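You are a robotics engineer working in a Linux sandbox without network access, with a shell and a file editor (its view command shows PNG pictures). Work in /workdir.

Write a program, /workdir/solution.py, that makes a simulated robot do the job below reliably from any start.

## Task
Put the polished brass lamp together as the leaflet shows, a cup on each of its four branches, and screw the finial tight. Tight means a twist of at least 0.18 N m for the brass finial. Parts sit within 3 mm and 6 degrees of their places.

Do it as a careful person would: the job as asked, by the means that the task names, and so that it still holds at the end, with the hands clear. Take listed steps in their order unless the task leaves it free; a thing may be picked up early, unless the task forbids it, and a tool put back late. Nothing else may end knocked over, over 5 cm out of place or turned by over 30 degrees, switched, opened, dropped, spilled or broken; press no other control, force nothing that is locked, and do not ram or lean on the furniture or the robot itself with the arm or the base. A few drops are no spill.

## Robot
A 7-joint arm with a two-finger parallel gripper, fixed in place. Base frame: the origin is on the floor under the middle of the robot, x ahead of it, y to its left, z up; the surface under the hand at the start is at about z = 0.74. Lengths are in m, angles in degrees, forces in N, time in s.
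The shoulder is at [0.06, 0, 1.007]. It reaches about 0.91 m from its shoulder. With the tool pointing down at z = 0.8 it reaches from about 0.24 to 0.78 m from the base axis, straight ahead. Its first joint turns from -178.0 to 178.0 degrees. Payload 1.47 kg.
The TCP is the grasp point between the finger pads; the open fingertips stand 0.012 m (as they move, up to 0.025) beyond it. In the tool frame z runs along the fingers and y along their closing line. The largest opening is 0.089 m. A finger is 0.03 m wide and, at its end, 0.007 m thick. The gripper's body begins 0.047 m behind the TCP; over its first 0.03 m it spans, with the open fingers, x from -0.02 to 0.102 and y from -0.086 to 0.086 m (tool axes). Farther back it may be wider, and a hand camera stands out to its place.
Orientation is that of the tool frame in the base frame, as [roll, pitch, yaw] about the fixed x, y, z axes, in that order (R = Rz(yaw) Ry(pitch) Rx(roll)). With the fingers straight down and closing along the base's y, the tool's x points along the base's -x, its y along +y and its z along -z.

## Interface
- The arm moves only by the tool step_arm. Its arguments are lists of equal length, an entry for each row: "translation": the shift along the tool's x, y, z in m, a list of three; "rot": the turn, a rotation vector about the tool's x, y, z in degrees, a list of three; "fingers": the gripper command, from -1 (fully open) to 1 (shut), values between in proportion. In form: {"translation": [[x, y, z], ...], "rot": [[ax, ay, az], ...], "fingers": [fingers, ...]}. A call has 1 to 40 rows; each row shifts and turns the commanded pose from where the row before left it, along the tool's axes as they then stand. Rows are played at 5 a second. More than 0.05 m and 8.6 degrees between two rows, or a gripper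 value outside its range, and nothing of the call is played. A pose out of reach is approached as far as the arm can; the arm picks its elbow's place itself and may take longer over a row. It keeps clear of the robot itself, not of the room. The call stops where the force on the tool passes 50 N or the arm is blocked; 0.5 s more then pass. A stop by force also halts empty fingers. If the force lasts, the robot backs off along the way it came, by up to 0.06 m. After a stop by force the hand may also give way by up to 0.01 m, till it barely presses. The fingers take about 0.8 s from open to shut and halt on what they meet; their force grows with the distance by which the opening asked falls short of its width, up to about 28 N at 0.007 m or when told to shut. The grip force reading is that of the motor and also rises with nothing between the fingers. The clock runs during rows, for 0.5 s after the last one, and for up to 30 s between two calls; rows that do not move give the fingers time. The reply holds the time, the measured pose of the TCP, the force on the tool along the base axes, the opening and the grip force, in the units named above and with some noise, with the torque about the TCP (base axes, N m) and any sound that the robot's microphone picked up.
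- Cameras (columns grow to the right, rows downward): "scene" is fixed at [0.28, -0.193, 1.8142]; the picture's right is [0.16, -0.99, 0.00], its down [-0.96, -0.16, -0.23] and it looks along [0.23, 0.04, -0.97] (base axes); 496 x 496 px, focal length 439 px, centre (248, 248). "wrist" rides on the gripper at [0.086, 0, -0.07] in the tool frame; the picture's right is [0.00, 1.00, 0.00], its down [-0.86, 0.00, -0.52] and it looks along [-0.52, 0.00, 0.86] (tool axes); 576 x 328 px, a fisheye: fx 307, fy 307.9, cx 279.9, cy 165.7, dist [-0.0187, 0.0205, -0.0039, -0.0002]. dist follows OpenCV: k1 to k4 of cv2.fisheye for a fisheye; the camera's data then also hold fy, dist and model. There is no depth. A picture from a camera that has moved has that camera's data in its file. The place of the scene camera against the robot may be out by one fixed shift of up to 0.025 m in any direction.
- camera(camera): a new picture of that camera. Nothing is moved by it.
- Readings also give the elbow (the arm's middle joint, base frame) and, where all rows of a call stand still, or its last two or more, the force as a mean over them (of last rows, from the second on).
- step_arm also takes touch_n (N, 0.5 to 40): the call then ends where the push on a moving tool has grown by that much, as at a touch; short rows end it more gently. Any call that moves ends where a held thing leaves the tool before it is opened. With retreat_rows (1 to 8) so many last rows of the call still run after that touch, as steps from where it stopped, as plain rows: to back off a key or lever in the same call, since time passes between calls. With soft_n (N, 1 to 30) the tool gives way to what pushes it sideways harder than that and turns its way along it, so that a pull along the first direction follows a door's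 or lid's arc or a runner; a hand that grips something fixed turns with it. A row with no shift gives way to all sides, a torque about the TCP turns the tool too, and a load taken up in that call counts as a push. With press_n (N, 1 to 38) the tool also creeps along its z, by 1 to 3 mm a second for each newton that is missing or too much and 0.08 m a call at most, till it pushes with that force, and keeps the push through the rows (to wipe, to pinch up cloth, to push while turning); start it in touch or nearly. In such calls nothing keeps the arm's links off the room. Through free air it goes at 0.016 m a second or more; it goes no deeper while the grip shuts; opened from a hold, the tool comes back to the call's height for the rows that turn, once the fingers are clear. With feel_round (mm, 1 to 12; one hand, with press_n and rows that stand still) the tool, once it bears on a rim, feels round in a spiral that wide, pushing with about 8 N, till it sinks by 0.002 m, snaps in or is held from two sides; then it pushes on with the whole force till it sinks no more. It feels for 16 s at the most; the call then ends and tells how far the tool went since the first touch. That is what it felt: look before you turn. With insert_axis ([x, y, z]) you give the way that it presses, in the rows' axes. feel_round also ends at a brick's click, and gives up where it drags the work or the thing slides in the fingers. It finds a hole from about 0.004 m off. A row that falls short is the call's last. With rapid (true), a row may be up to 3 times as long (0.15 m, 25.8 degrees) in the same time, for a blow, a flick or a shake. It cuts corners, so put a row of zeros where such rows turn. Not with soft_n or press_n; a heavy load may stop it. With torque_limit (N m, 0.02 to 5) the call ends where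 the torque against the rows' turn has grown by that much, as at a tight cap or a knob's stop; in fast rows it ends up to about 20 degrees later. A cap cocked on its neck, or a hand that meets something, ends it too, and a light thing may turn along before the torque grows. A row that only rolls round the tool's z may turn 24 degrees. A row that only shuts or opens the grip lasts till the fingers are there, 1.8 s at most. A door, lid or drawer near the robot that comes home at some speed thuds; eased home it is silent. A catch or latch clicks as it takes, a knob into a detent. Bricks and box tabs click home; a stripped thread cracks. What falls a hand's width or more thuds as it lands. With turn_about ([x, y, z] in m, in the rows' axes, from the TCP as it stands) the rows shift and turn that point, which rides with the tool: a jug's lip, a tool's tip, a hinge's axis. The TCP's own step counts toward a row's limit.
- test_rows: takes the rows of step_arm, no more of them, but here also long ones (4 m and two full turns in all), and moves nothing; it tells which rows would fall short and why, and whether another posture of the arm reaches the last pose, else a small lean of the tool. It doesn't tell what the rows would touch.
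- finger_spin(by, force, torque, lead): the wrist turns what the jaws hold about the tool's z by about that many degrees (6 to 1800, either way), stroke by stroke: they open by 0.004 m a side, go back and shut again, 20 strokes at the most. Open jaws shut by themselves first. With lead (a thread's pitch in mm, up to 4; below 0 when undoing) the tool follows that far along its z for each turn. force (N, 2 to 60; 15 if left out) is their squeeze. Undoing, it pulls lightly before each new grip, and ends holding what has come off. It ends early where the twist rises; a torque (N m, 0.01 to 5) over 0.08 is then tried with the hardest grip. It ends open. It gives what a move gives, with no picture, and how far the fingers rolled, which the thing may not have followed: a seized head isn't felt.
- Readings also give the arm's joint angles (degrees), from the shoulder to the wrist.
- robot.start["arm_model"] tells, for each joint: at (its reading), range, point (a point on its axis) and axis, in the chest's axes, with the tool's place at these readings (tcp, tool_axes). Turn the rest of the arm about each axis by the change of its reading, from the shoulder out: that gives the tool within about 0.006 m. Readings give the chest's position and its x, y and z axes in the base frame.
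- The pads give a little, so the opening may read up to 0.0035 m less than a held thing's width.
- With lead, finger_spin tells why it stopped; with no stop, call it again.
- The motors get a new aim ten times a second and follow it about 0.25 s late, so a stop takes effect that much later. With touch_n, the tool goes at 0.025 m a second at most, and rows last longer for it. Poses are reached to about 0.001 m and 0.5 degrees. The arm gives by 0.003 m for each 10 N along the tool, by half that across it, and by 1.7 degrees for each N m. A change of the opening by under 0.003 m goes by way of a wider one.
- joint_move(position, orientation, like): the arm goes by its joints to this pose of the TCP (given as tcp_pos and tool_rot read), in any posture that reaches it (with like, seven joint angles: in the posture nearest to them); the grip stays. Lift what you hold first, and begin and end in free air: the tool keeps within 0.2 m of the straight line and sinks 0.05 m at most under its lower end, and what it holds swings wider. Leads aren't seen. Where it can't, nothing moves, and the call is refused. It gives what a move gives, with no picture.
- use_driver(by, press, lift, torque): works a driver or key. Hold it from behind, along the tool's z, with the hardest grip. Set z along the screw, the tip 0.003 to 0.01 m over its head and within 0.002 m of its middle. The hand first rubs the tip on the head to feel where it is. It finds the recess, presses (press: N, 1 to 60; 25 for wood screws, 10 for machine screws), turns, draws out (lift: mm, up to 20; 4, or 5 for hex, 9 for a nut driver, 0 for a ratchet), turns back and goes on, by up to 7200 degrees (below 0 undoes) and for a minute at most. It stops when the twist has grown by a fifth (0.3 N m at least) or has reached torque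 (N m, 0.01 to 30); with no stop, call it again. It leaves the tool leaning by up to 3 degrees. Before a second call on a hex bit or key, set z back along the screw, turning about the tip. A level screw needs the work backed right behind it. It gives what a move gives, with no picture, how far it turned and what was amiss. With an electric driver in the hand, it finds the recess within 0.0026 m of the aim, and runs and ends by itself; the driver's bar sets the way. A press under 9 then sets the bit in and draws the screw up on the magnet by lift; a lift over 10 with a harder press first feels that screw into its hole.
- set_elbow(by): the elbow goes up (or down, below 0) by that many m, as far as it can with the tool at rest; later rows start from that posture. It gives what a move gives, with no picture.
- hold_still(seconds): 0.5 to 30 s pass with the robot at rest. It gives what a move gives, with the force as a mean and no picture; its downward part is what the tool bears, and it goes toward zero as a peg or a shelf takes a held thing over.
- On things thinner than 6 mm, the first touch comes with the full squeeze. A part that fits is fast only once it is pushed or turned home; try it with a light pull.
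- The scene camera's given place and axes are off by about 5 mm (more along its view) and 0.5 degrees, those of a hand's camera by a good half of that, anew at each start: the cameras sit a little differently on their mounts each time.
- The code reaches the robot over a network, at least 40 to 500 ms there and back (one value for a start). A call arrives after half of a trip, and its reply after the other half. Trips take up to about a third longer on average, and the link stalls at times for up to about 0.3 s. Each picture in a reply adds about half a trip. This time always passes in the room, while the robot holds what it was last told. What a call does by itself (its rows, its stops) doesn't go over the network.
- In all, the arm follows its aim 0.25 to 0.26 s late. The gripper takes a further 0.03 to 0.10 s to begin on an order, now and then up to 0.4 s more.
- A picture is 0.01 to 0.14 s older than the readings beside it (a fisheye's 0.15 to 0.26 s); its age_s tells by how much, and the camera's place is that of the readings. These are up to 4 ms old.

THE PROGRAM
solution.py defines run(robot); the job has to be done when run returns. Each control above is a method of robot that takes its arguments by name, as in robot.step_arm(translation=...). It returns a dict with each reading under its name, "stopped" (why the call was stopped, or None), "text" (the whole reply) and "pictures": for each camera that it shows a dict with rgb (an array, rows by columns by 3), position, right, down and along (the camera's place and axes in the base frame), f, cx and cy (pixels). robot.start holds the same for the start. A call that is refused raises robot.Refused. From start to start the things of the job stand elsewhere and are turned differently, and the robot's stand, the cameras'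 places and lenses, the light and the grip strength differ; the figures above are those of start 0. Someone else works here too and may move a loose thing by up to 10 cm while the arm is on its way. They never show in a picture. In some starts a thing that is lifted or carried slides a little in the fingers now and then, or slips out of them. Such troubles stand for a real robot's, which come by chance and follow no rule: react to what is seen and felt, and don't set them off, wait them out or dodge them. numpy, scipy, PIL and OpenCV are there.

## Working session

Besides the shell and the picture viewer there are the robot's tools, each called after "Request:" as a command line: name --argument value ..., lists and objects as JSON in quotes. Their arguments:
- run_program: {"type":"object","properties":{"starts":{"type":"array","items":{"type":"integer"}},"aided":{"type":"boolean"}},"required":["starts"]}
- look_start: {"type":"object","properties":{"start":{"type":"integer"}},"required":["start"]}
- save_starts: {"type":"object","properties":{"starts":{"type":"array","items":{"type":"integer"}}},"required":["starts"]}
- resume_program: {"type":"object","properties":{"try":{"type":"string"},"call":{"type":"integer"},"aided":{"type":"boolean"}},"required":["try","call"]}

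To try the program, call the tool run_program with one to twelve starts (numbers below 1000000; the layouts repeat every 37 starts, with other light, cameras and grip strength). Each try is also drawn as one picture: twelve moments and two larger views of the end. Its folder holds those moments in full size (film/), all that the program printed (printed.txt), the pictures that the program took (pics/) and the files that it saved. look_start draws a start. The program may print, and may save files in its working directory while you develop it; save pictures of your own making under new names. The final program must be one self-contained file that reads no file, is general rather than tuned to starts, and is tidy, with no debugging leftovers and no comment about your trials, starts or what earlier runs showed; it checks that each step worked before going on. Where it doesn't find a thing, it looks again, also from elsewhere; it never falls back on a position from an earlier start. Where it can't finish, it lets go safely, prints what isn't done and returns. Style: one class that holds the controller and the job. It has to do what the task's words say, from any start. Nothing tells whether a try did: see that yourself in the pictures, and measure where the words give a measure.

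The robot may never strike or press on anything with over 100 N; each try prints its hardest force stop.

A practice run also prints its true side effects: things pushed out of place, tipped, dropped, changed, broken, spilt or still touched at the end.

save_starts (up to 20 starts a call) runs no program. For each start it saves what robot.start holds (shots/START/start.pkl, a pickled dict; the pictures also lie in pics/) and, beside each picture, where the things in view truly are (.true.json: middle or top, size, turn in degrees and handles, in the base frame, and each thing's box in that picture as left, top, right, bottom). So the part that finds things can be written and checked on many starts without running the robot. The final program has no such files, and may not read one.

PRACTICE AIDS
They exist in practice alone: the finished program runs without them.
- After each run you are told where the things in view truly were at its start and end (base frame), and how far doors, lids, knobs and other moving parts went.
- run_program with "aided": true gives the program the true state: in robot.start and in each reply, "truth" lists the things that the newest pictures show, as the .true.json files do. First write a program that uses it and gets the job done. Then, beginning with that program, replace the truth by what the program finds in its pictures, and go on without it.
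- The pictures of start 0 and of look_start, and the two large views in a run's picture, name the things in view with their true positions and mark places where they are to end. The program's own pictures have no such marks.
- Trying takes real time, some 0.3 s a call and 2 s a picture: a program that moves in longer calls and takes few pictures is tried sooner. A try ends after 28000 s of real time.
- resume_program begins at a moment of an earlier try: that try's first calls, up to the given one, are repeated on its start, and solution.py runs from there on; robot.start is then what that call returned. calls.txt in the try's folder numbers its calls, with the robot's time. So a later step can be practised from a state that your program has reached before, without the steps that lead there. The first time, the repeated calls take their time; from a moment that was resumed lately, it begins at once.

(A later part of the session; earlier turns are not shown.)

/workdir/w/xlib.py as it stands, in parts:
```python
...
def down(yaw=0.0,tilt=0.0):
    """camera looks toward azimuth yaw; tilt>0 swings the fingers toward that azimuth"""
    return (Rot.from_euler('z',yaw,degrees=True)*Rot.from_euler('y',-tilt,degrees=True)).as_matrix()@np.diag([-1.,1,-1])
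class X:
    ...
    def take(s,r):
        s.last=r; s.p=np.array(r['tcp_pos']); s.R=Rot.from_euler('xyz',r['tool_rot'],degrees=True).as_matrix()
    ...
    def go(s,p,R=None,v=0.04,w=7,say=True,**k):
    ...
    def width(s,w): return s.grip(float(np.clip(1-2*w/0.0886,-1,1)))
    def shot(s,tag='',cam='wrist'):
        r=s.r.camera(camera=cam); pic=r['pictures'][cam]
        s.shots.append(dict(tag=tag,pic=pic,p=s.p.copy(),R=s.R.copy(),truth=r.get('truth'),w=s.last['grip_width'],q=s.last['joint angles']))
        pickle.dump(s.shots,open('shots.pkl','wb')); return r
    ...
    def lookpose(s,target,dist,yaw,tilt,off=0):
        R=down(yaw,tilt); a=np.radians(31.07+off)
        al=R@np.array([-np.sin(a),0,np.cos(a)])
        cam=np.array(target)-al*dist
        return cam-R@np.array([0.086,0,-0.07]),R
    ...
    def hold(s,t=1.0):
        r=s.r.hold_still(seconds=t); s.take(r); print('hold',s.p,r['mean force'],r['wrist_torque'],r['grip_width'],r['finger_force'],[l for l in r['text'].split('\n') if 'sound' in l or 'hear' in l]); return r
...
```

```bash
cd /workdir; grep -A12 "===== beaded" runs/013_start19/printed.txt | cut -c1-330; grep -A14 "===== large" runs/013_start19/printed.txt | cut -c1-200;  grep -A12 "===== branch" runs/013_start19/printed.txt | cut -c1-200; grep -n -i "slip\|slid\|moved" runs/013_start19/calls.txt | head; sed -n 100,112p runs/013_start19/calls.txt | cut -c1-200
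```

```text
===== beaded stem
grip -0.24153498871331847 0.0557 0.2 [-0.2, -0.5, -0.5] [0.15, -0.19, 0.11] [0.3919 0.4625 1.0764] None
hold [0.3913 0.463  0.8315] [-0.11, -0.05, -0.15] [0.03, -0.02, 0.0] 0.0557 0.1 []
   fine [-1.9  -1.6  -1.72] [0.06 0.08 0.  ]
   fine [ 0.   -0.3  -0.12] [0.06 0.08 0.  ]
grip 1 0.0322 23.6 [-0.2, -0.4, -0.7] [0.26, -0.19, -0.25] [0.3893 0.4603 0.7814] None
   grip 173.3 [0.3893 0.4603 0.7814] F [-0.2, -0.4, -0.7] T [-0.02, -0.01, -0.02] w 0.0322 23.6 | ([0.39, 0.461, 0.759], 0) ([0.534, 0.005, 0.862], 0) None None
   up 175.4 [0.3896 0.4633 0.9902] F [-0.9, 1.0, 2.8] T [-0.04, -0.01, 0.01] w 0.0002 20.1 | ([0.493, 0.418, 0.756], 90) ([0.534, 0.005, 0.862], 0) stopped in row 7: the held thing left the tool; the commanded pose is now the measured one None
   fine [0.2 1.6 3.2] [ 0.7 -0.5  0.1]
   fine [ 0.1 -0.5 -1.3] [-0.1  0.3  0.2]
   over 182.9 [0.5328 0.0051 1.0311] F [-0.5, 0.3, 0.8] T [-0.07, 0.0, -0.02] w 0.0002 19.3 | ([0.493, 0.418, 0.756], 90) ([0.534, 0.005, 0.862], 0) None None
   touch 184.3 [0.5332 0.0042 1.0169] F [0.1, 0.3, 0.2] T [-0.02, 0.01, -0.02] w 0.0002 19.6 | ([0.493, 0.418, 0.756], 90) ([0.534, 0.005, 0.862], 0) None None
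   low 185.9 [0.5344 0.0047 1.0092] F [0.5, -0.6, -0.3] T [0.01, 0.01, 0.02] w 0.0002 19.4 | ([0.493, 0.418, 0.756], 90) ([0.534, 0.005, 0.862], 0) stopped in row 1: the force on the tool changed by as much as was asked; the commanded pose now lies on the row's line, as far along as the tool got None
===== large oil dish
grip -0.015801354401805856 0.0458 0.0 [-0.2, -0.2, 0.9] [-0.08, -0.23, -0.05] [0.4833 0.2804 1.0819] None
hold [0.4838 0.2809 0.8311] [-0.07, 0.23, -0.12] [-0.01, -0.02, -0.01] 0.0458 0.1 []
   fine [-1.3  -1.5  -0.06] [0.03 0.14 0.16]
   fine [-0.9   0.7  -0.46] [0.03 0.14 0.16]
grip 1 0.0262 24.0 [0.5, -0.8, -0.6] [-0.01, -0.31, -0.08] [0.4819 0.2813 0.7733] None
   grip 125.5 [0.4819 0.2813 0.7733] F [0.5, -0.8, -0.6] T [0.08, 0.08, 0.01] w 0.0262 24.0 | ([0.481, 0.281, 0.753], 0) ([0.534, 0.005, 0.862], 0) None None
   up 127.9 [0.4835 0.2808 1.0635] F [0.1, 0.3, -4.9] T [-0.03, -0.01, -0.01] w 0.0262 24.1 | ([0.483, 0.281, 1.043], 0) ([0.534, 0.005, 0.862], 0) None None
   fine [-0.6 -1.5  0.1] [0.  0.3 0.1]
   fine [-0.4  0.7  0.3] [-0.1  0.2  0.1]
   over 134.8 [0.534  0.0052 1.0231] F [0.0, -0.5, -5.5] T [-0.02, 0.03, -0.01] w 0.0259 24.3 | ([0.534, 0.006, 0.998], 1) ([0.534, 0.005, 0.862], 0) None None
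   touch 136.2 [0.5347 0.0057 1.009 ] F [-0.2, -0.1, -4.9] T [0.0, 0.02, 0.02] w 0.0259 23.7 | ([0.534, 0.006, 0.983], 1) ([0.534, 0.005, 0.862], 0) None None
   low 139.3 [0.5345 0.0053 0.9483] F [-1.1, -0.5, -5.3] T [-0.01, 0.0, 0.02] w 0.0259 23.8 | ([0.534, 0.006, 0.922], 1) ([0.534, 0.005, 0.862], 0) None None
grip 0.5056433408577878 0.0215 0.0 [0.1, -0.6, -0.3] [0.08, -0.03, -3.82] [0.5358 0.0053 0.9521] stopped in row 1: the held thing left the tool; the commanded pose is now the measured one
   light 140.8 [0.5358 0.0053 0.9521] F [0.1, -0.6, -0.3] T [0.01, 0.01, -0.01] w 0.0215 0.0 | ([0.534, 0.005, 0.849], 0) ([0.534, 0.005, 0.862], 0) stopped in row 1: the held thing left the tool; the
===== branch ring
grip -0.7155756207674944 0.0758 0.0 [-0.1, 0.1, -0.3] [0.01, -0.13, 0.36] [0.6507 0.2464 1.0806] None
hold [0.6588 0.2567 0.8281] [-0.12, 0.23, -0.01] [-0.03, 0.01, 0.03] 0.0758 0.1 []
   fine [-0.7   1.4   3.22] [-0.   -0.    0.09]
   fine [ 1.1  -0.9  -0.28] [-0.   -0.    0.09]
grip 1 0.0563 23.7 [-0.4, -0.9, 0.4] [0.01, -0.09, 0.04] [0.6573 0.2568 0.7642] None
   grip 220.8 [0.6573 0.2568 0.7642] F [-0.4, -0.9, 0.4] T [0.03, 0.01, -0.03] w 0.0563 23.7 | ([0.657, 0.257, 0.75], 0) ([0.534, 0.005, 0.862], 0) None None
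   up 223.2 [0.6569 0.2571 1.0507] F [-1.4, 0.1, -3.4] T [-0.01, 0.0, 0.01] w 0.0563 24.2 | ([0.657, 0.257, 1.037], 0) ([0.534, 0.005, 0.862], 0) None None
   fine [0.4 1.  2.5] [ 0.1 -0.1 -0.2]
   fine [ 0.4 -0.7 -0.3] [ 0.1 -0.1 -0.3]
   over 229.9 [0.5344 0.0047 1.0143] F [0.2, 0.1, -3.5] T [0.05, -0.01, -0.02] w 0.056 23.3 | ([0.534, 0.006, 0.994], 0) ([0.534, 0.005, 0.862], 0) None None
   touch 231.3 [0.534  0.004  0.9997] F [0.4, 0.2, -3.0] T [0.03, 0.02, -0.03] w 0.056 23.6 | ([0.534, 0.005, 0.979], 0) ([0.534, 0.005, 0.862], 0) None None
   low 234.0 [0.5331 0.0041 0.9495] F [1.2, 2.1, -3.6] T [0.06, 0.0, 0.02] w 0.056 23.8 | ([0.533, 0.005, 0.929], 0) ([0.534, 0.005, 0.862], 0) None None
100 162.8 s step_arm
101 163.9 s step_arm
102 165.9 s step_arm
103 166.0 s camera
104 167.2 s hold_still
105 169.6 s step_arm
106 170.5 s step_arm
107 171.3 s step_arm
108 172.1 s step_arm
109 173.3 s step_arm
110 175.4 s step_arm
111 180.2 s step_arm
112 181.2 s step_arm
```

```bash
cd /workdir; cat > w/p3.py <<'E'
def run(robot):
    x=X(robot)
    ax=np.array([0.5345,0.005])
    x.width(0.0886)
    x.go([0.45,-0.05,1.12],down(180),say=False)
    r=robot.joint_move(position=[0.45,-0.05,1.12],orientation=[180,0,0],like=[0,-10,0,105,0,85,0]); x.take(r); x.cp,x.cR=x.p.copy(),x.R.copy()
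    def look(tag,target,dist,yaw,tilt,off=0):
        p,R=x.lookpose(target,dist,yaw,tilt,off); x.go(p,R,say=False,touch_n=15) if False else x.go(p,R,say=False); time.sleep(0.4); x.shot(tag); print(tag,x.p,x.last['joint angles'],x.last['stopped'])
    x.go([0.534,-0.10,1.12],down(90),say=False)
    for z,d in [(1.0,0.14),(0.96,0.16),(0.93,0.16),(0.905,0.16),(0.88,0.16),(0.86,0.18),(0.84,0.2),(0.825,0.2)]:
        look('stack',[*ax,z],d,90,59)
    look('stack',[*ax,0.79],0.19,90,50)
    x.go(x.cp+[0,0,0.25],say=False); x.go(x.cp,down(180),say=False)
    x.go([0.40,-0.30,1.0],down(180-40),say=False)
    def side(tag,c,z,yaw,tilts=(20,35,47)):
        p,R=x.lookpose([*c,z],0.2,yaw,0); x.go([*p[:2],0.98],R,say=False)
        for t in tilts: look(tag,[*c,z],0.14,yaw,t)
        x.go([*x.cp[:2],0.98],say=False)
    side('finial',[0.292,-0.306],0.785,60,(10,30,50))
    side('cup',[0.354,-0.435],0.775,50,(10,30,48))
    side('branch',[0.672,-0.313],0.775,122,(0,25,46))
E
cat w/xlib.py w/p3.py > solution.py; tail -3 runs/012_start19/calls.txt
```

```text
234 321.4 s step_arm
235 322.7 s step_arm
236 326.1 s step_arm
```

Request:
resume_program --try "012_start19" --call 236 --aided true

```text
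start 19: the program ran to its end; ended at 391 s after 49 calls; force stops 10, the hardest at 74 N; side effects: none; picture: runs/014_start19/film.png
truly, at the start (base frame, m): lamp foot middle [0.534, 0.005, 0.862], turned -95.0 degrees; vase stem middle [0.375, 0.11, 0.763], turned -76.0 degrees; brass collar middle [0.336, 0.335, 0.748], turned 135.0 degrees; large oil dish middle [0.482, 0.281, 0.753], turned -148.0 degrees; beaded stem middle [0.39, 0.461, 0.759], turned 78.0 degrees; branch ring middle [0.657, 0.257, 0.75], turned -86.0 degrees; slim stem middle [0.504, 0.155, 0.755], turned -110.0 degrees; small oil dish middle [0.348, -0.005, 0.75], turned -122.0 degrees; lamp branch middle [0.667, -0.209, 0.763], turned -74.0 degrees; oil cup middle [0.457, -0.444, 0.754], turned -175.0 degrees; lamp branch middle [0.328, -0.236, 0.763], turned -22.0 degrees; oil cup middle [0.55, -0.421, 0.754], turned -153.0 degrees; lamp branch middle [0.672, -0.313, 0.763], turned 32.0 degrees; oil cup middle [0.354, -0.435, 0.754], turned -179.0 degrees; lamp branch middle [0.663, 0.056, 0.763], turned 62.0 degrees; oil cup middle [0.453, -0.325, 0.754], turned 145.0 degrees
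truly, at the end (base frame, m): lamp foot middle [0.497, -0.081, 0.862], turned -103.0 degrees; vase stem middle [0.498, -0.081, 0.797], turned 148.0 degrees; brass collar middle [0.329, 0.344, 0.748], turned 134.0 degrees; large oil dish middle [0.541, 0.358, 0.753], turned -126.0 degrees; beaded stem middle [0.39, 0.461, 0.759], turned 78.0 degrees; branch ring middle [0.657, 0.257, 0.75], turned -86.0 degrees; slim stem middle [0.504, 0.155, 0.755], turned -110.0 degrees; small oil dish middle [0.344, -0.008, 0.75], turned -122.0 degrees; lamp branch middle [0.667, -0.209, 0.763], turned -74.0 degrees; oil cup middle [0.457, -0.444, 0.754], turned -175.0 degrees; lamp branch middle [0.328, -0.236, 0.763], turned -22.0 degrees; oil cup middle [0.55, -0.421, 0.754], turned -153.0 degrees; lamp branch middle [0.672, -0.313, 0.763], turned 32.0 degrees; oil cup middle [0.354, -0.435, 0.754], turned -179.0 degrees; lamp branch middle [0.663, 0.056, 0.763], turned 62.0 degrees; oil cup middle [0.453, -0.325, 0.754], turned 145.0 degrees
grip -1.0 0.0886 0.0 [0.0, -0.3, 0.1] [-0.07, 0.14, -0.09] [0.5328 0.051  1.0979] None
stack [ 0.5356 -0.0303  1.0367] [-22.3, 14.6, -6.5, 100.7, 51.5, 99.0, 52.9] None
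stack [ 0.5337 -0.0492  0.9978] [-23.5, 18.5, -7.2, 101.3, 50.6, 98.0, 48.3] None
stack [ 0.5326 -0.0487  0.9667] [-23.1, 20.4, -7.2, 103.4, 50.5, 95.2, 46.0] None
stack [ 0.5326 -0.0485  0.9581] [-23.0, 21.1, -7.2, 103.7, 50.3, 94.5, 44.9] stopped in row 1: the force on the tool passed its limit at 50 N (the readings are from after the stop); the commanded pose is now the measured one
stack [ 0.5328 -0.0495  0.9566] [-22.3, 20.5, -7.5, 103.9, 49.3, 93.3, 47.5] stopped in row 2: the force on the tool passed its limit at 74 N (the readings are from after the stop); the commanded pose is now the measured one
stack [ 0.5341 -0.0511  0.9574] [-22.5, 20.8, -7.4, 103.5, 49.6, 93.5, 46.6] stopped in row 2: the force on the tool passed its limit at 67 N (the readings are from after the stop); the commanded pose is now the measured one
stack [ 0.5353 -0.054   0.9576] [-22.7, 21.2, -7.5, 102.8, 49.4, 93.8, 46.5] stopped in row 3: the force on the tool passed its limit at 50 N (the readings are from after the stop); the commanded pose is now the measured one
stack [ 0.5362 -0.0569  0.9556] [-22.9, 21.8, -7.5, 102.2, 49.2, 94.1, 46.3] stopped in row 2: the force on the tool passed its limit at 69 N (the readings are from after the stop); the commanded pose is now the measured one
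stack [ 0.5372 -0.0753  0.8396] [-21.2, 30.3, -7.9, 105.5, 47.1, 80.4, 36.7] None
finial [ 0.2938 -0.3035  0.8352] [-36.0, -0.8, -20.3, 141.1, 12.0, 44.8, 54.5] None
finial [ 0.2845 -0.3186  0.835 ] [-43.3, 11.2, -24.3, 128.2, 30.5, 64.9, 33.1] None
finial [ 0.2771 -0.3329  0.8279] [-54.5, 27.9, -23.3, 112.7, 40.1, 87.7, 21.3] None
cup [ 0.3578 -0.4314  0.8273] [-40.7, 23.8, -19.5, 110.9, 21.6, 51.7, 56.8] None
cup [ 0.3451 -0.4455  0.8261] [-56.6, 31.9, -13.3, 98.9, 35.0, 69.8, 42.6] None
cup [ 0.3352 -0.4575  0.8181] [-68.1, 44.3, -9.4, 84.6, 43.0, 87.7, 36.9] None
branch [ 0.6645 -0.3013  0.8247] [-25.7, 50.2, -1.3, 66.2, 1.1, 63.7, 31.0] None
branch [ 0.6695 -0.3095  0.825 ] [-28.8, 74.5, 1.0, 20.9, 3.7, 93.1, 29.4] None
branch [ 0.6695 -0.3094  0.825 ] [-28.8, 74.3, 1.0, 21.3, 3.7, 93.0, 29.4] None
```

```bash
cd /workdir; ls runs/014_start19/pics/*.png | wc -l; python - <<'E'
import pickle,cv2,numpy as np
s=pickle.load(open('runs/014_start19/shots.pkl','rb'))
ims=[x['pic']['rgb'][...,::-1] for x in s]
sel=[ims[i] for i in (0,8,9,10,11,12,13,14,16)]
cv2.imwrite('w/m0.png',np.vstack([np.hstack(sel[i:i+3]) for i in (0,3,6)]))
E
```

```text
18
```

View /workdir/w/m0.png

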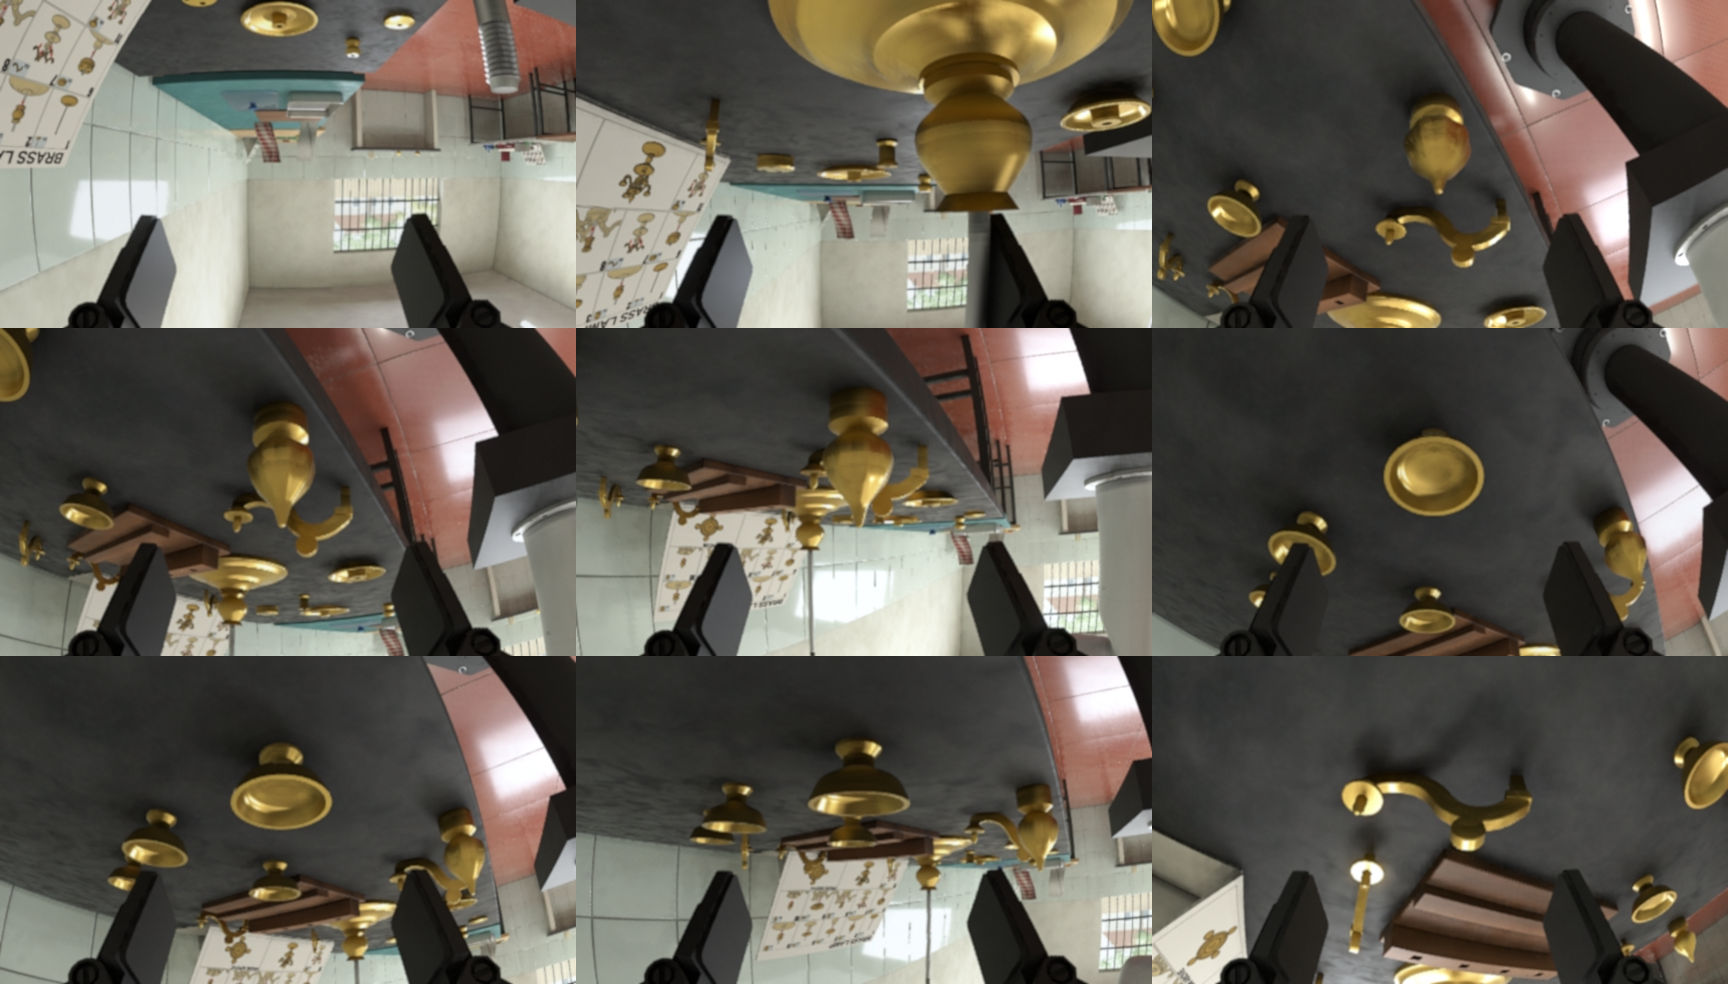

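```bash
cd /workdir; cat > w/p4.py <<'E'
def run(robot):
    x=X(robot)
    r=robot.joint_move(position=[0.45,0,1.12],orientation=[180,0,0],like=[0,-10,0,105,0,85,0]); x.take(r); x.cp,x.cR=x.p.copy(),x.R.copy()
    T=robot.start['truth']
    foot=np.array([t for t in T if t['name']=='lamp foot'][0]['centre'][:2])
    for name,zt in [('vase stem',.772),('brass collar',.768),('large oil dish',.772),('beaded stem',.772),('branch ring',.77),('slim stem',.77),('small oil dish',.77)]:
        c=np.array([t for t in T if t['name']==name][0]['centre'][:2]); az=np.degrees(np.arctan2(c[1],c[0]-.06))
        d=0.16 if 'large' in name else 0.12
        best=None
        for rel in (-130,-110,-90,-70,70,90,110,130):
            yaw=az+180+rel; u=np.array([np.cos(np.radians(yaw)),np.sin(np.radians(yaw))])
            cl=min(np.linalg.norm(np.array(t['centre'][:2])-(c-u*k))-t['size'][0]/2 for t in T if t['name']!=name for k in (d-.03,d,d+.03))
            rod=min(np.linalg.norm(foot-(c-u*k)) for k in np.arange(-.03,.33,.02))
            wr=np.linalg.norm(c-u*0.17-[.06,0])
            s=min(cl,.08)+min(rod-.12,0)*5-max(wr-.55,0)*3
            if best is None or s>best[0]: best=(s,yaw,cl,rod,wr)
        print(name,np.round(best,3))
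        if best[0]<0.04: continue
        yaw=best[1]
        p,R=x.lookpose([*c,zt],d,yaw,0)
        x.go([*x.cp[:2],1.08],down(az+180),say=False); x.go([*p[:2],1.08],R,say=False); x.go([*p[:2],0.87],say=False)
        for t in (-15,15,35,48):
            p,R=x.lookpose([*c,zt-(0.012 if t<40 else 0)],d+(0.02 if t<0 else 0),yaw,t); r=x.go(p,R,say=False,touch_n=10); time.sleep(0.4); x.hold(0.5); x.shot(name)
            if r['stopped']: print('touch',name,t); break
        x.go(x.cp+[0,0,0.06],say=False); x.go(x.cp,down(yaw),say=False); x.go([*x.cp[:2],1.08],say=False); x.go(x.cp,down(az+180),say=False)
E
cat w/xlib.py w/p4.py > solution.py
```

```text
(no output)
```

Request:
run_program --starts '[19,29]' --aided true

```text
start 19: the program ran to its end; ended at 126 s after 77 calls; force stops 0; side effects: none; picture: runs/015_start19/film.png
truly, at the start (base frame, m): lamp foot middle [0.534, 0.005, 0.862], turned -95.0 degrees; vase stem middle [0.375, 0.11, 0.763], turned -76.0 degrees; brass collar middle [0.336, 0.335, 0.748], turned 135.0 degrees; large oil dish middle [0.482, 0.281, 0.753], turned -148.0 degrees; beaded stem middle [0.39, 0.461, 0.759], turned 78.0 degrees; branch ring middle [0.657, 0.257, 0.75], turned -86.0 degrees; slim stem middle [0.504, 0.155, 0.755], turned -110.0 degrees; small oil dish middle [0.348, -0.005, 0.75], turned -122.0 degrees; lamp branch middle [0.667, -0.209, 0.763], turned -74.0 degrees; oil cup middle [0.457, -0.444, 0.754], turned -175.0 degrees; lamp branch middle [0.328, -0.236, 0.763], turned -22.0 degrees; oil cup middle [0.55, -0.421, 0.754], turned -153.0 degrees; lamp branch middle [0.672, -0.313, 0.763], turned 32.0 degrees; oil cup middle [0.354, -0.435, 0.754], turned -179.0 degrees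; lamp branch middle [0.663, 0.056, 0.763], turned 62.0 degrees; oil cup middle [0.453, -0.325, 0.754], turned 145.0 degrees
truly, at the end (base frame, m): lamp foot middle [0.534, 0.005, 0.862], turned -95.0 degrees; vase stem middle [0.375, 0.11, 0.763], turned -76.0 degrees; brass collar middle [0.336, 0.335, 0.748], turned 135.0 degrees; large oil dish middle [0.482, 0.281, 0.753], turned -148.0 degrees; beaded stem middle [0.39, 0.461, 0.759], turned 78.0 degrees; branch ring middle [0.657, 0.257, 0.75], turned -86.0 degrees; slim stem middle [0.504, 0.155, 0.755], turned -110.0 degrees; small oil dish middle [0.348, -0.005, 0.75], turned -122.0 degrees; lamp branch middle [0.667, -0.209, 0.763], turned -74.0 degrees; oil cup middle [0.457, -0.444, 0.754], turned -175.0 degrees; lamp branch middle [0.328, -0.236, 0.763], turned -22.0 degrees; oil cup middle [0.55, -0.421, 0.754], turned -153.0 degrees; lamp branch middle [0.672, -0.313, 0.763], turned 32.0 degrees; oil cup middle [0.354, -0.435, 0.754], turned -179.0 degrees; lamp branch middle [0.663, 0.056, 0.763], turned 62.0 degrees; oil cup middle [0.453, -0.325, 0.754], turned 145.0 degrees
vase stem [  0.08  309.25    0.094   0.162   0.318]
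hold [0.3925 0.0905 0.8054] [0.06, -0.16, 0.25] [0.02, 0.0, 0.0] 0.0887 0.0 []
hold [0.3851 0.0991 0.7983] [-0.06, 0.12, -0.27] [-0.01, 0.0, 0.0] 0.0887 0.2 []
hold [0.3765 0.1102 0.8007] [-0.11, -0.2, 0.14] [-0.02, 0.0, 0.0] 0.0887 0.1 []
hold [0.3705 0.1165 0.8122] [-0.04, 0.1, 0.09] [-0.03, -0.01, -0.01] 0.0887 0.1 []
brass collar [  0.08  300.516   0.093   0.355   0.517]
hold [0.3504 0.3125 0.801 ] [0.1, 0.01, 0.05] [0.0, 0.0, 0.0] 0.0887 0.1 []
hold [0.3451 0.3234 0.7941] [0.08, 0.05, 0.04] [0.01, -0.02, 0.02] 0.0887 0.1 []
hold [0.3387 0.3352 0.7972] [-0.05, -0.22, -0.08] [-0.04, -0.01, 0.0] 0.0887 0.0 []
hold [0.3334 0.3434 0.8079] [0.02, 0.01, 0.0] [0.02, 0.02, 0.02] 0.0887 0.2 []
large oil dish [  0.016 323.659   0.016   0.26    0.476]
beaded stem [  0.08  344.404   0.126   0.462   0.533]
hold [0.4178 0.4531 0.804 ] [-0.05, -0.02, -0.06] [0.0, -0.02, -0.01] 0.0887 0.1 []
hold [0.4064 0.4575 0.799 ] [-0.11, -0.03, -0.13] [0.01, -0.02, -0.01] 0.0887 0.0 []
hold [0.394  0.4603 0.8007] [0.13, -0.11, 0.05] [-0.01, -0.02, -0.02] 0.0887 0.1 []
hold [0.3841 0.4638 0.8131] [0.02, -0.09, -0.07] [-0.01, -0.01, 0.03] 0.0887 0.1 []
branch ring [ -0.025 333.291  -0.006   0.28    0.556]
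slim stem [  0.031 329.244   0.031   0.135   0.384]
small oil dish [ 0.08  49.005  0.095  0.167  0.221]
hold [0.3644 0.0141 0.8044] [-0.11, -0.15, -0.02] [0.02, 0.01, 0.0] 0.0887 0.0 []
hold [0.3586 0.0063 0.7971] [-0.26, -0.16, 0.01] [0.01, 0.0, 0.0] 0.0887 0.0 []
hold [ 0.3499 -0.0039  0.7991] [0.02, 0.13, 0.17] [0.03, -0.02, 0.0] 0.0887 0.2 []
hold [ 0.3434 -0.0118  0.8099] [-0.03, -0.2, -0.18] [0.0, 0.0, 0.03] 0.0887 0.0 []

start 29: the program ran to its end; ended at 143 s after 96 calls; force stops 0; side effects: none; picture: runs/015_start29/film.png
truly, at the start (base frame, m): lamp foot middle [0.591, -0.011, 0.862], turned 17.0 degrees; vase stem middle [0.34, 0.115, 0.763], turned -44.0 degrees; brass collar middle [0.595, 0.34, 0.748], turned 44.0 degrees; large oil dish middle [0.491, 0.189, 0.753], turned -86.0 degrees; beaded stem middle [0.396, 0.397, 0.759], turned -172.0 degrees; branch ring middle [0.381, 0.322, 0.75], turned 46.0 degrees; slim stem middle [0.66, 0.121, 0.755], turned 93.0 degrees; small oil dish middle [0.364, -0.078, 0.75], turned 176.0 degrees; lamp branch middle [0.294, -0.216, 0.763], turned -88.0 degrees; oil cup middle [0.528, -0.505, 0.754], turned -135.0 degrees; lamp branch middle [0.594, -0.29, 0.776], turned 101.0 degrees; oil cup middle [0.405, -0.462, 0.754], turned 151.0 degrees; lamp branch middle [0.311, -0.466, 0.763], turned -142.0 degrees; oil cup middle [0.378, -0.318, 0.754], turned -71.0 degrees; lamp branch middle [0.464, -0.157, 0.763], turned 177.0 degrees; oil cup middle [0.571, -0.403, 0.754], turned 5.0 degrees
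truly, at the end (base frame, m): lamp foot middle [0.591, -0.011, 0.862], turned 17.0 degrees; vase stem middle [0.34, 0.115, 0.763], turned -44.0 degrees; brass collar middle [0.595, 0.34, 0.748], turned 44.0 degrees; large oil dish middle [0.491, 0.189, 0.753], turned -86.0 degrees; beaded stem middle [0.396, 0.397, 0.759], turned -172.0 degrees; branch ring middle [0.381, 0.322, 0.75], turned 46.0 degrees; slim stem middle [0.66, 0.121, 0.755], turned 93.0 degrees; small oil dish middle [0.364, -0.078, 0.75], turned 176.0 degrees; lamp branch middle [0.294, -0.216, 0.763], turned -88.0 degrees; oil cup middle [0.528, -0.505, 0.754], turned -135.0 degrees; lamp branch middle [0.594, -0.29, 0.776], turned 101.0 degrees; oil cup middle [0.405, -0.462, 0.754], turned 151.0 degrees; lamp branch middle [0.311, -0.466, 0.763], turned -142.0 degrees; oil cup middle [0.378, -0.318, 0.754], turned -71.0 degrees; lamp branch middle [0.464, -0.157, 0.763], turned 177.0 degrees; oil cup middle [0.571, -0.403, 0.754], turned 5.0 degrees
vase stem [  0.08  292.329   0.091   0.259   0.347]
hold [0.35   0.0922 0.8067] [0.12, -0.04, 0.14] [0.0, 0.0, -0.02] 0.0888 0.1 []
hold [0.3458 0.1014 0.7982] [0.09, 0.21, -0.04] [0.04, 0.03, 0.0] 0.0888 0.1 []
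hold [0.3404 0.1139 0.8007] [0.16, 0.01, -0.04] [0.01, 0.02, 0.02] 0.0888 0.1 []
hold [0.3366 0.1226 0.812 ] [-0.07, -0.12, 0.0] [0.0, 0.0, -0.04] 0.0888 0.0 []
brass collar [  0.04  342.437   0.04    0.343   0.541]
large oil dish [ 0.072 73.678  0.072  0.152  0.384]
hold [0.4949 0.2041 0.8442] [-0.15, 0.04, -0.02] [0.0, 0.04, 0.01] 0.0888 0.0 []
hold [0.4865 0.1762 0.8264] [-0.02, 0.33, 0.18] [0.02, 0.01, 0.01] 0.0888 0.1 []
hold [0.4808 0.1557 0.8172] [-0.01, -0.15, -0.22] [0.01, -0.02, 0.02] 0.0888 0.1 []
hold [0.477  0.144  0.8204] [0.38, -0.26, -0.04] [0.02, -0.01, -0.02] 0.0888 0.1 []
beaded stem [  0.08  319.757   0.116   0.425   0.547]
hold [0.4156 0.3819 0.8057] [0.1, 0.26, -0.13] [0.01, 0.01, 0.02] 0.0888 0.1 []
hold [0.4064 0.3873 0.7985] [-0.11, -0.04, -0.02] [0.0, 0.03, 0.01] 0.0888 0.1 []
hold [0.3957 0.3963 0.8015] [-0.03, -0.02, -0.02] [0.02, 0.0, 0.02] 0.0888 0.1 []
hold [0.3885 0.4024 0.8134] [-0.13, 0.19, 0.17] [-0.04, 0.01, -0.03] 0.0888 0.0 []
branch ring [  0.08  335.089   0.086   0.369   0.427]
hold [0.4029 0.3107 0.8044] [-0.14, -0.04, -0.15] [-0.02, 0.01, 0.01] 0.0888 0.2 []
hold [0.3937 0.3166 0.7977] [0.06, 0.15, 0.04] [-0.01, 0.0, 0.04] 0.0888 0.1 []
hold [0.3809 0.3217 0.799 ] [0.04, -0.23, 0.15] [0.01, -0.02, 0.0] 0.0888 0.1 []
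hold [0.3733 0.3261 0.8095] [-0.1, -0.07, -0.06] [-0.01, 0.03, -0.02] 0.0888 0.1 []
slim stem [ -0.008 321.402  -0.008   0.146   0.519]
small oil dish [  0.078 235.61    0.078   0.15    0.405]
hold [ 0.3502 -0.0986  0.803 ] [-0.04, 0.07, 0.15] [-0.03, 0.01, 0.01] 0.0888 0.1 []
hold [ 0.3562 -0.0899  0.7957] [-0.05, 0.08, 0.01] [0.05, -0.01, 0.03] 0.0888 0.1 []
hold [ 0.3637 -0.0782  0.7985] [-0.23, -0.18, -0.13] [-0.02, -0.04, -0.03] 0.0888 0.0 []
hold [ 0.3692 -0.0696  0.8095] [0.0, -0.11, 0.14] [-0.04, -0.01, 0.0] 0.0888 0.0 []
```

```bash
cd /workdir; cat > w/rect.py <<'E'
import pickle,cv2,numpy as np,json
def proj(pic,X):
    R=np.array([pic['right'],pic['down'],pic['along']]); c=(X-np.array(pic['position']))@R.T
    r=np.hypot(c[...,0],c[...,1]); th=np.arctan2(r,c[...,2]); k=pic['dist']; t2=th*th
    d=th*(1+t2*(k[0]+t2*(k[1]+t2*(k[2]+t2*k[3]))))/np.maximum(r,1e-9)
    return np.stack([pic['cx']+pic['f']*d*c[...,0],pic['cy']+pic['fy']*d*c[...,1]],-1)
def rect(s,name,W,H,sc):
    pic=s['pic']; cam=np.array(pic['position']); al=np.array(pic['along'])
    l=[t for t in s['truth'] if t['name']==name]
    t=min(l,key=lambda t:np.linalg.norm(np.array(t['centre'])-cam-al*0.13)); c=np.array(t['centre']); c[2]=0.74
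    u=c-cam; u[2]=0; u/=np.linalg.norm(u); v=np.array([u[1],-u[0],0])
    r,z=np.meshgrid(np.arange(-W,W,1/sc),np.arange(H,-10,-1/sc))
    uv=proj(pic,c+v*r[...,None]/1e3+np.array([0,0,1e-3])*z[...,None]).astype(np.float32)
    im=cv2.remap(np.ascontiguousarray(pic['rgb'][...,::-1]),uv[...,0],uv[...,1],cv2.INTER_CUBIC)
    im=(255*(im/255.)**0.7).astype(np.uint8)
    for k in range(-100,100,10):
        for j in range(-10,100,10): cv2.drawMarker(im,(int((k+W)*sc),int((H-j)*sc)),(255,255,0),cv2.MARKER_CROSS,5)
    return im
if __name__=='__main__':
    a=pickle.load(open('runs/015_start19/shots.pkl','rb')); b=pickle.load(open('runs/015_start29/shots.pkl','rb')); c=pickle.load(open('runs/014_start19/shots.pkl','rb'))
    g=lambda l,n:[s for s in l if s['tag']==n][-1]
    r1=[rect(g(a,'vase stem'),'vase stem',30,65,7),rect(g(a,'beaded stem'),'beaded stem',30,65,7),rect(g(c,'finial'),'brass finial',30,65,7),rect(g(c,'cup'),'oil cup',30,65,7)]
    r2=[rect(g(a,'brass collar'),'brass collar',35,35,7),rect(g(b,'branch ring'),'branch ring',35,35,7),rect(g(a,'small oil dish'),'small oil dish',50,35,7)]
    r3=[rect(g(b,'large oil dish'),'large oil dish',80,45,7),rect(pickle.load(open('runs/004_start0/shots.pkl','rb'))[15],'slim stem',40,45,7)]
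    cv2.imwrite('w/m0.png',np.vstack([np.hstack(r) for r in (r1,r2,r3)]))
E
python w/rect.py
```

```text
Traceback (most recent call last):
  File "/workdir/w/rect.py", line 22, in <module>
    r1=[rect(g(a,'vase stem'),'vase stem',30,65,7),rect(g(a,'beaded stem'),'beaded stem',30,65,7),rect(g(c,'finial'),'brass finial',30,65,7),rect(g(c,'cup'),'oil cup',30,65,7)]
                                                                                                  ~~~~^^^^^^^^^^^^^^^^^^^^^^^^^^^^^^^^^^^^^^
  File "/workdir/w/rect.py", line 10, in rect
    t=min(l,key=lambda t:np.linalg.norm(np.array(t['centre'])-cam-al*0.13)); c=np.array(t['centre']); c[2]=0.74
ValueError: min() iterable argument is empty
```

View /workdir/w/m0.png

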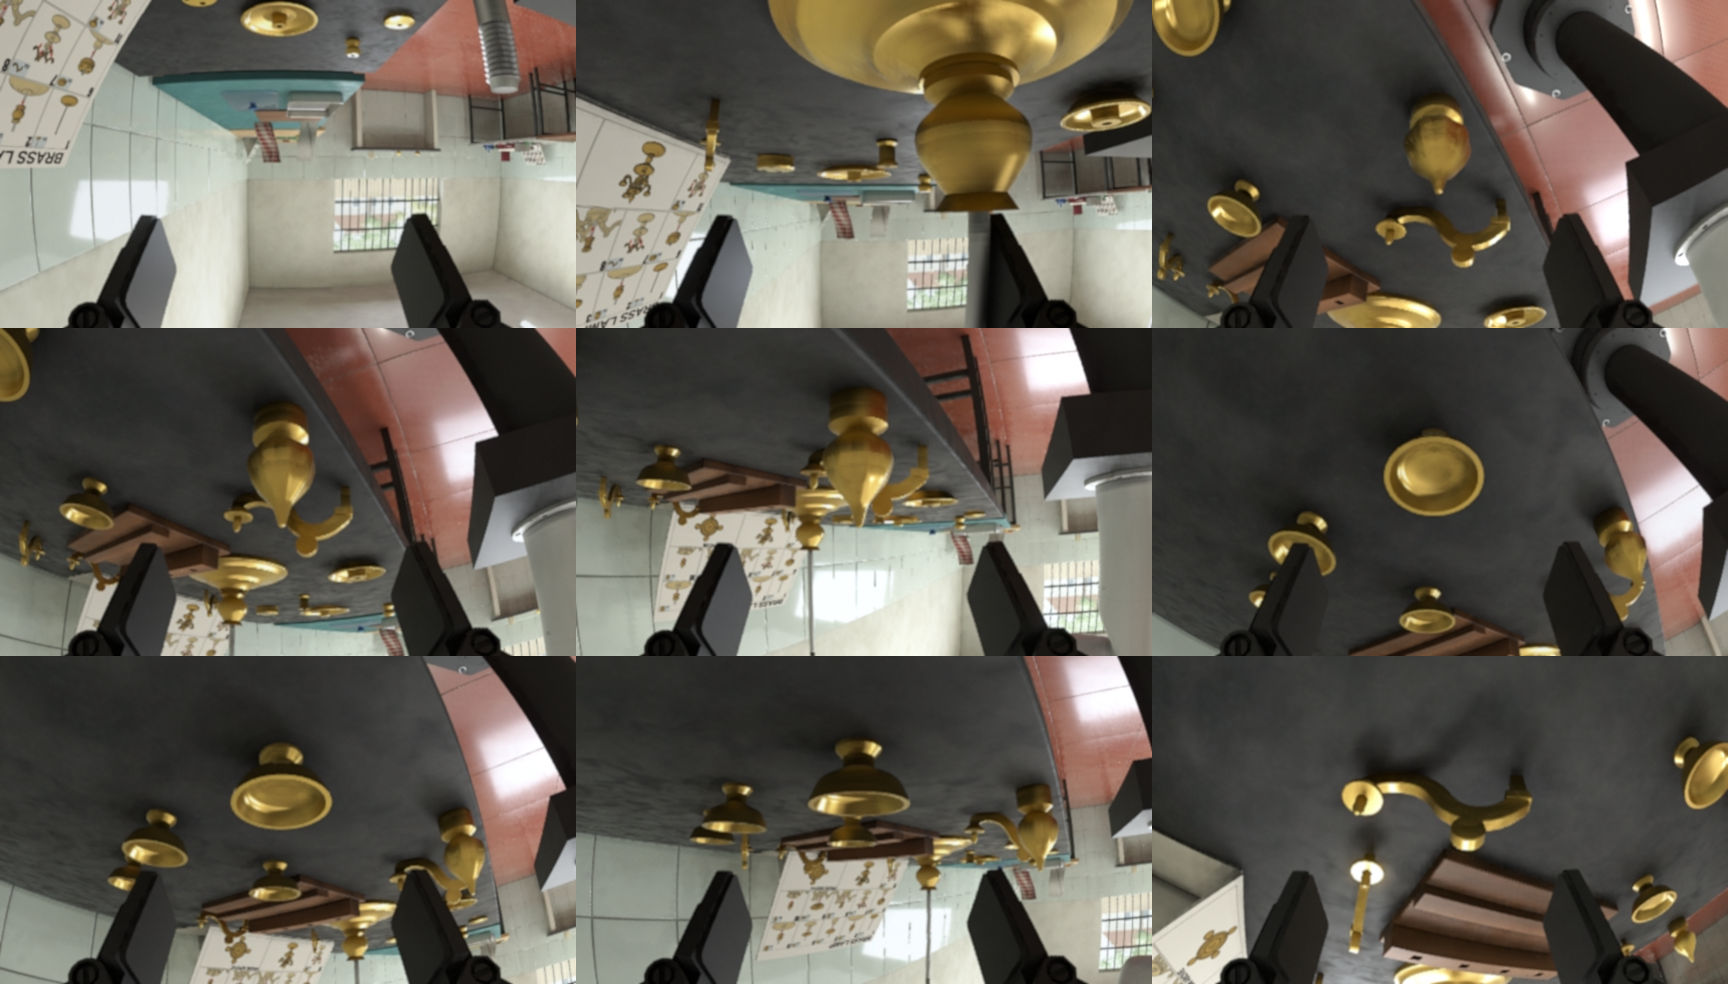

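```bash
cd /workdir; sed -i "s/    l=\[t for t in s\['truth'\] if t\['name'\]==name\]/    l=[t for t in s['truth'] if t['name']==name] or [dict(centre=[0.292,-0.306,0.77])]/" w/rect.py; python w/rect.py && echo ok
```

```text
ok
```

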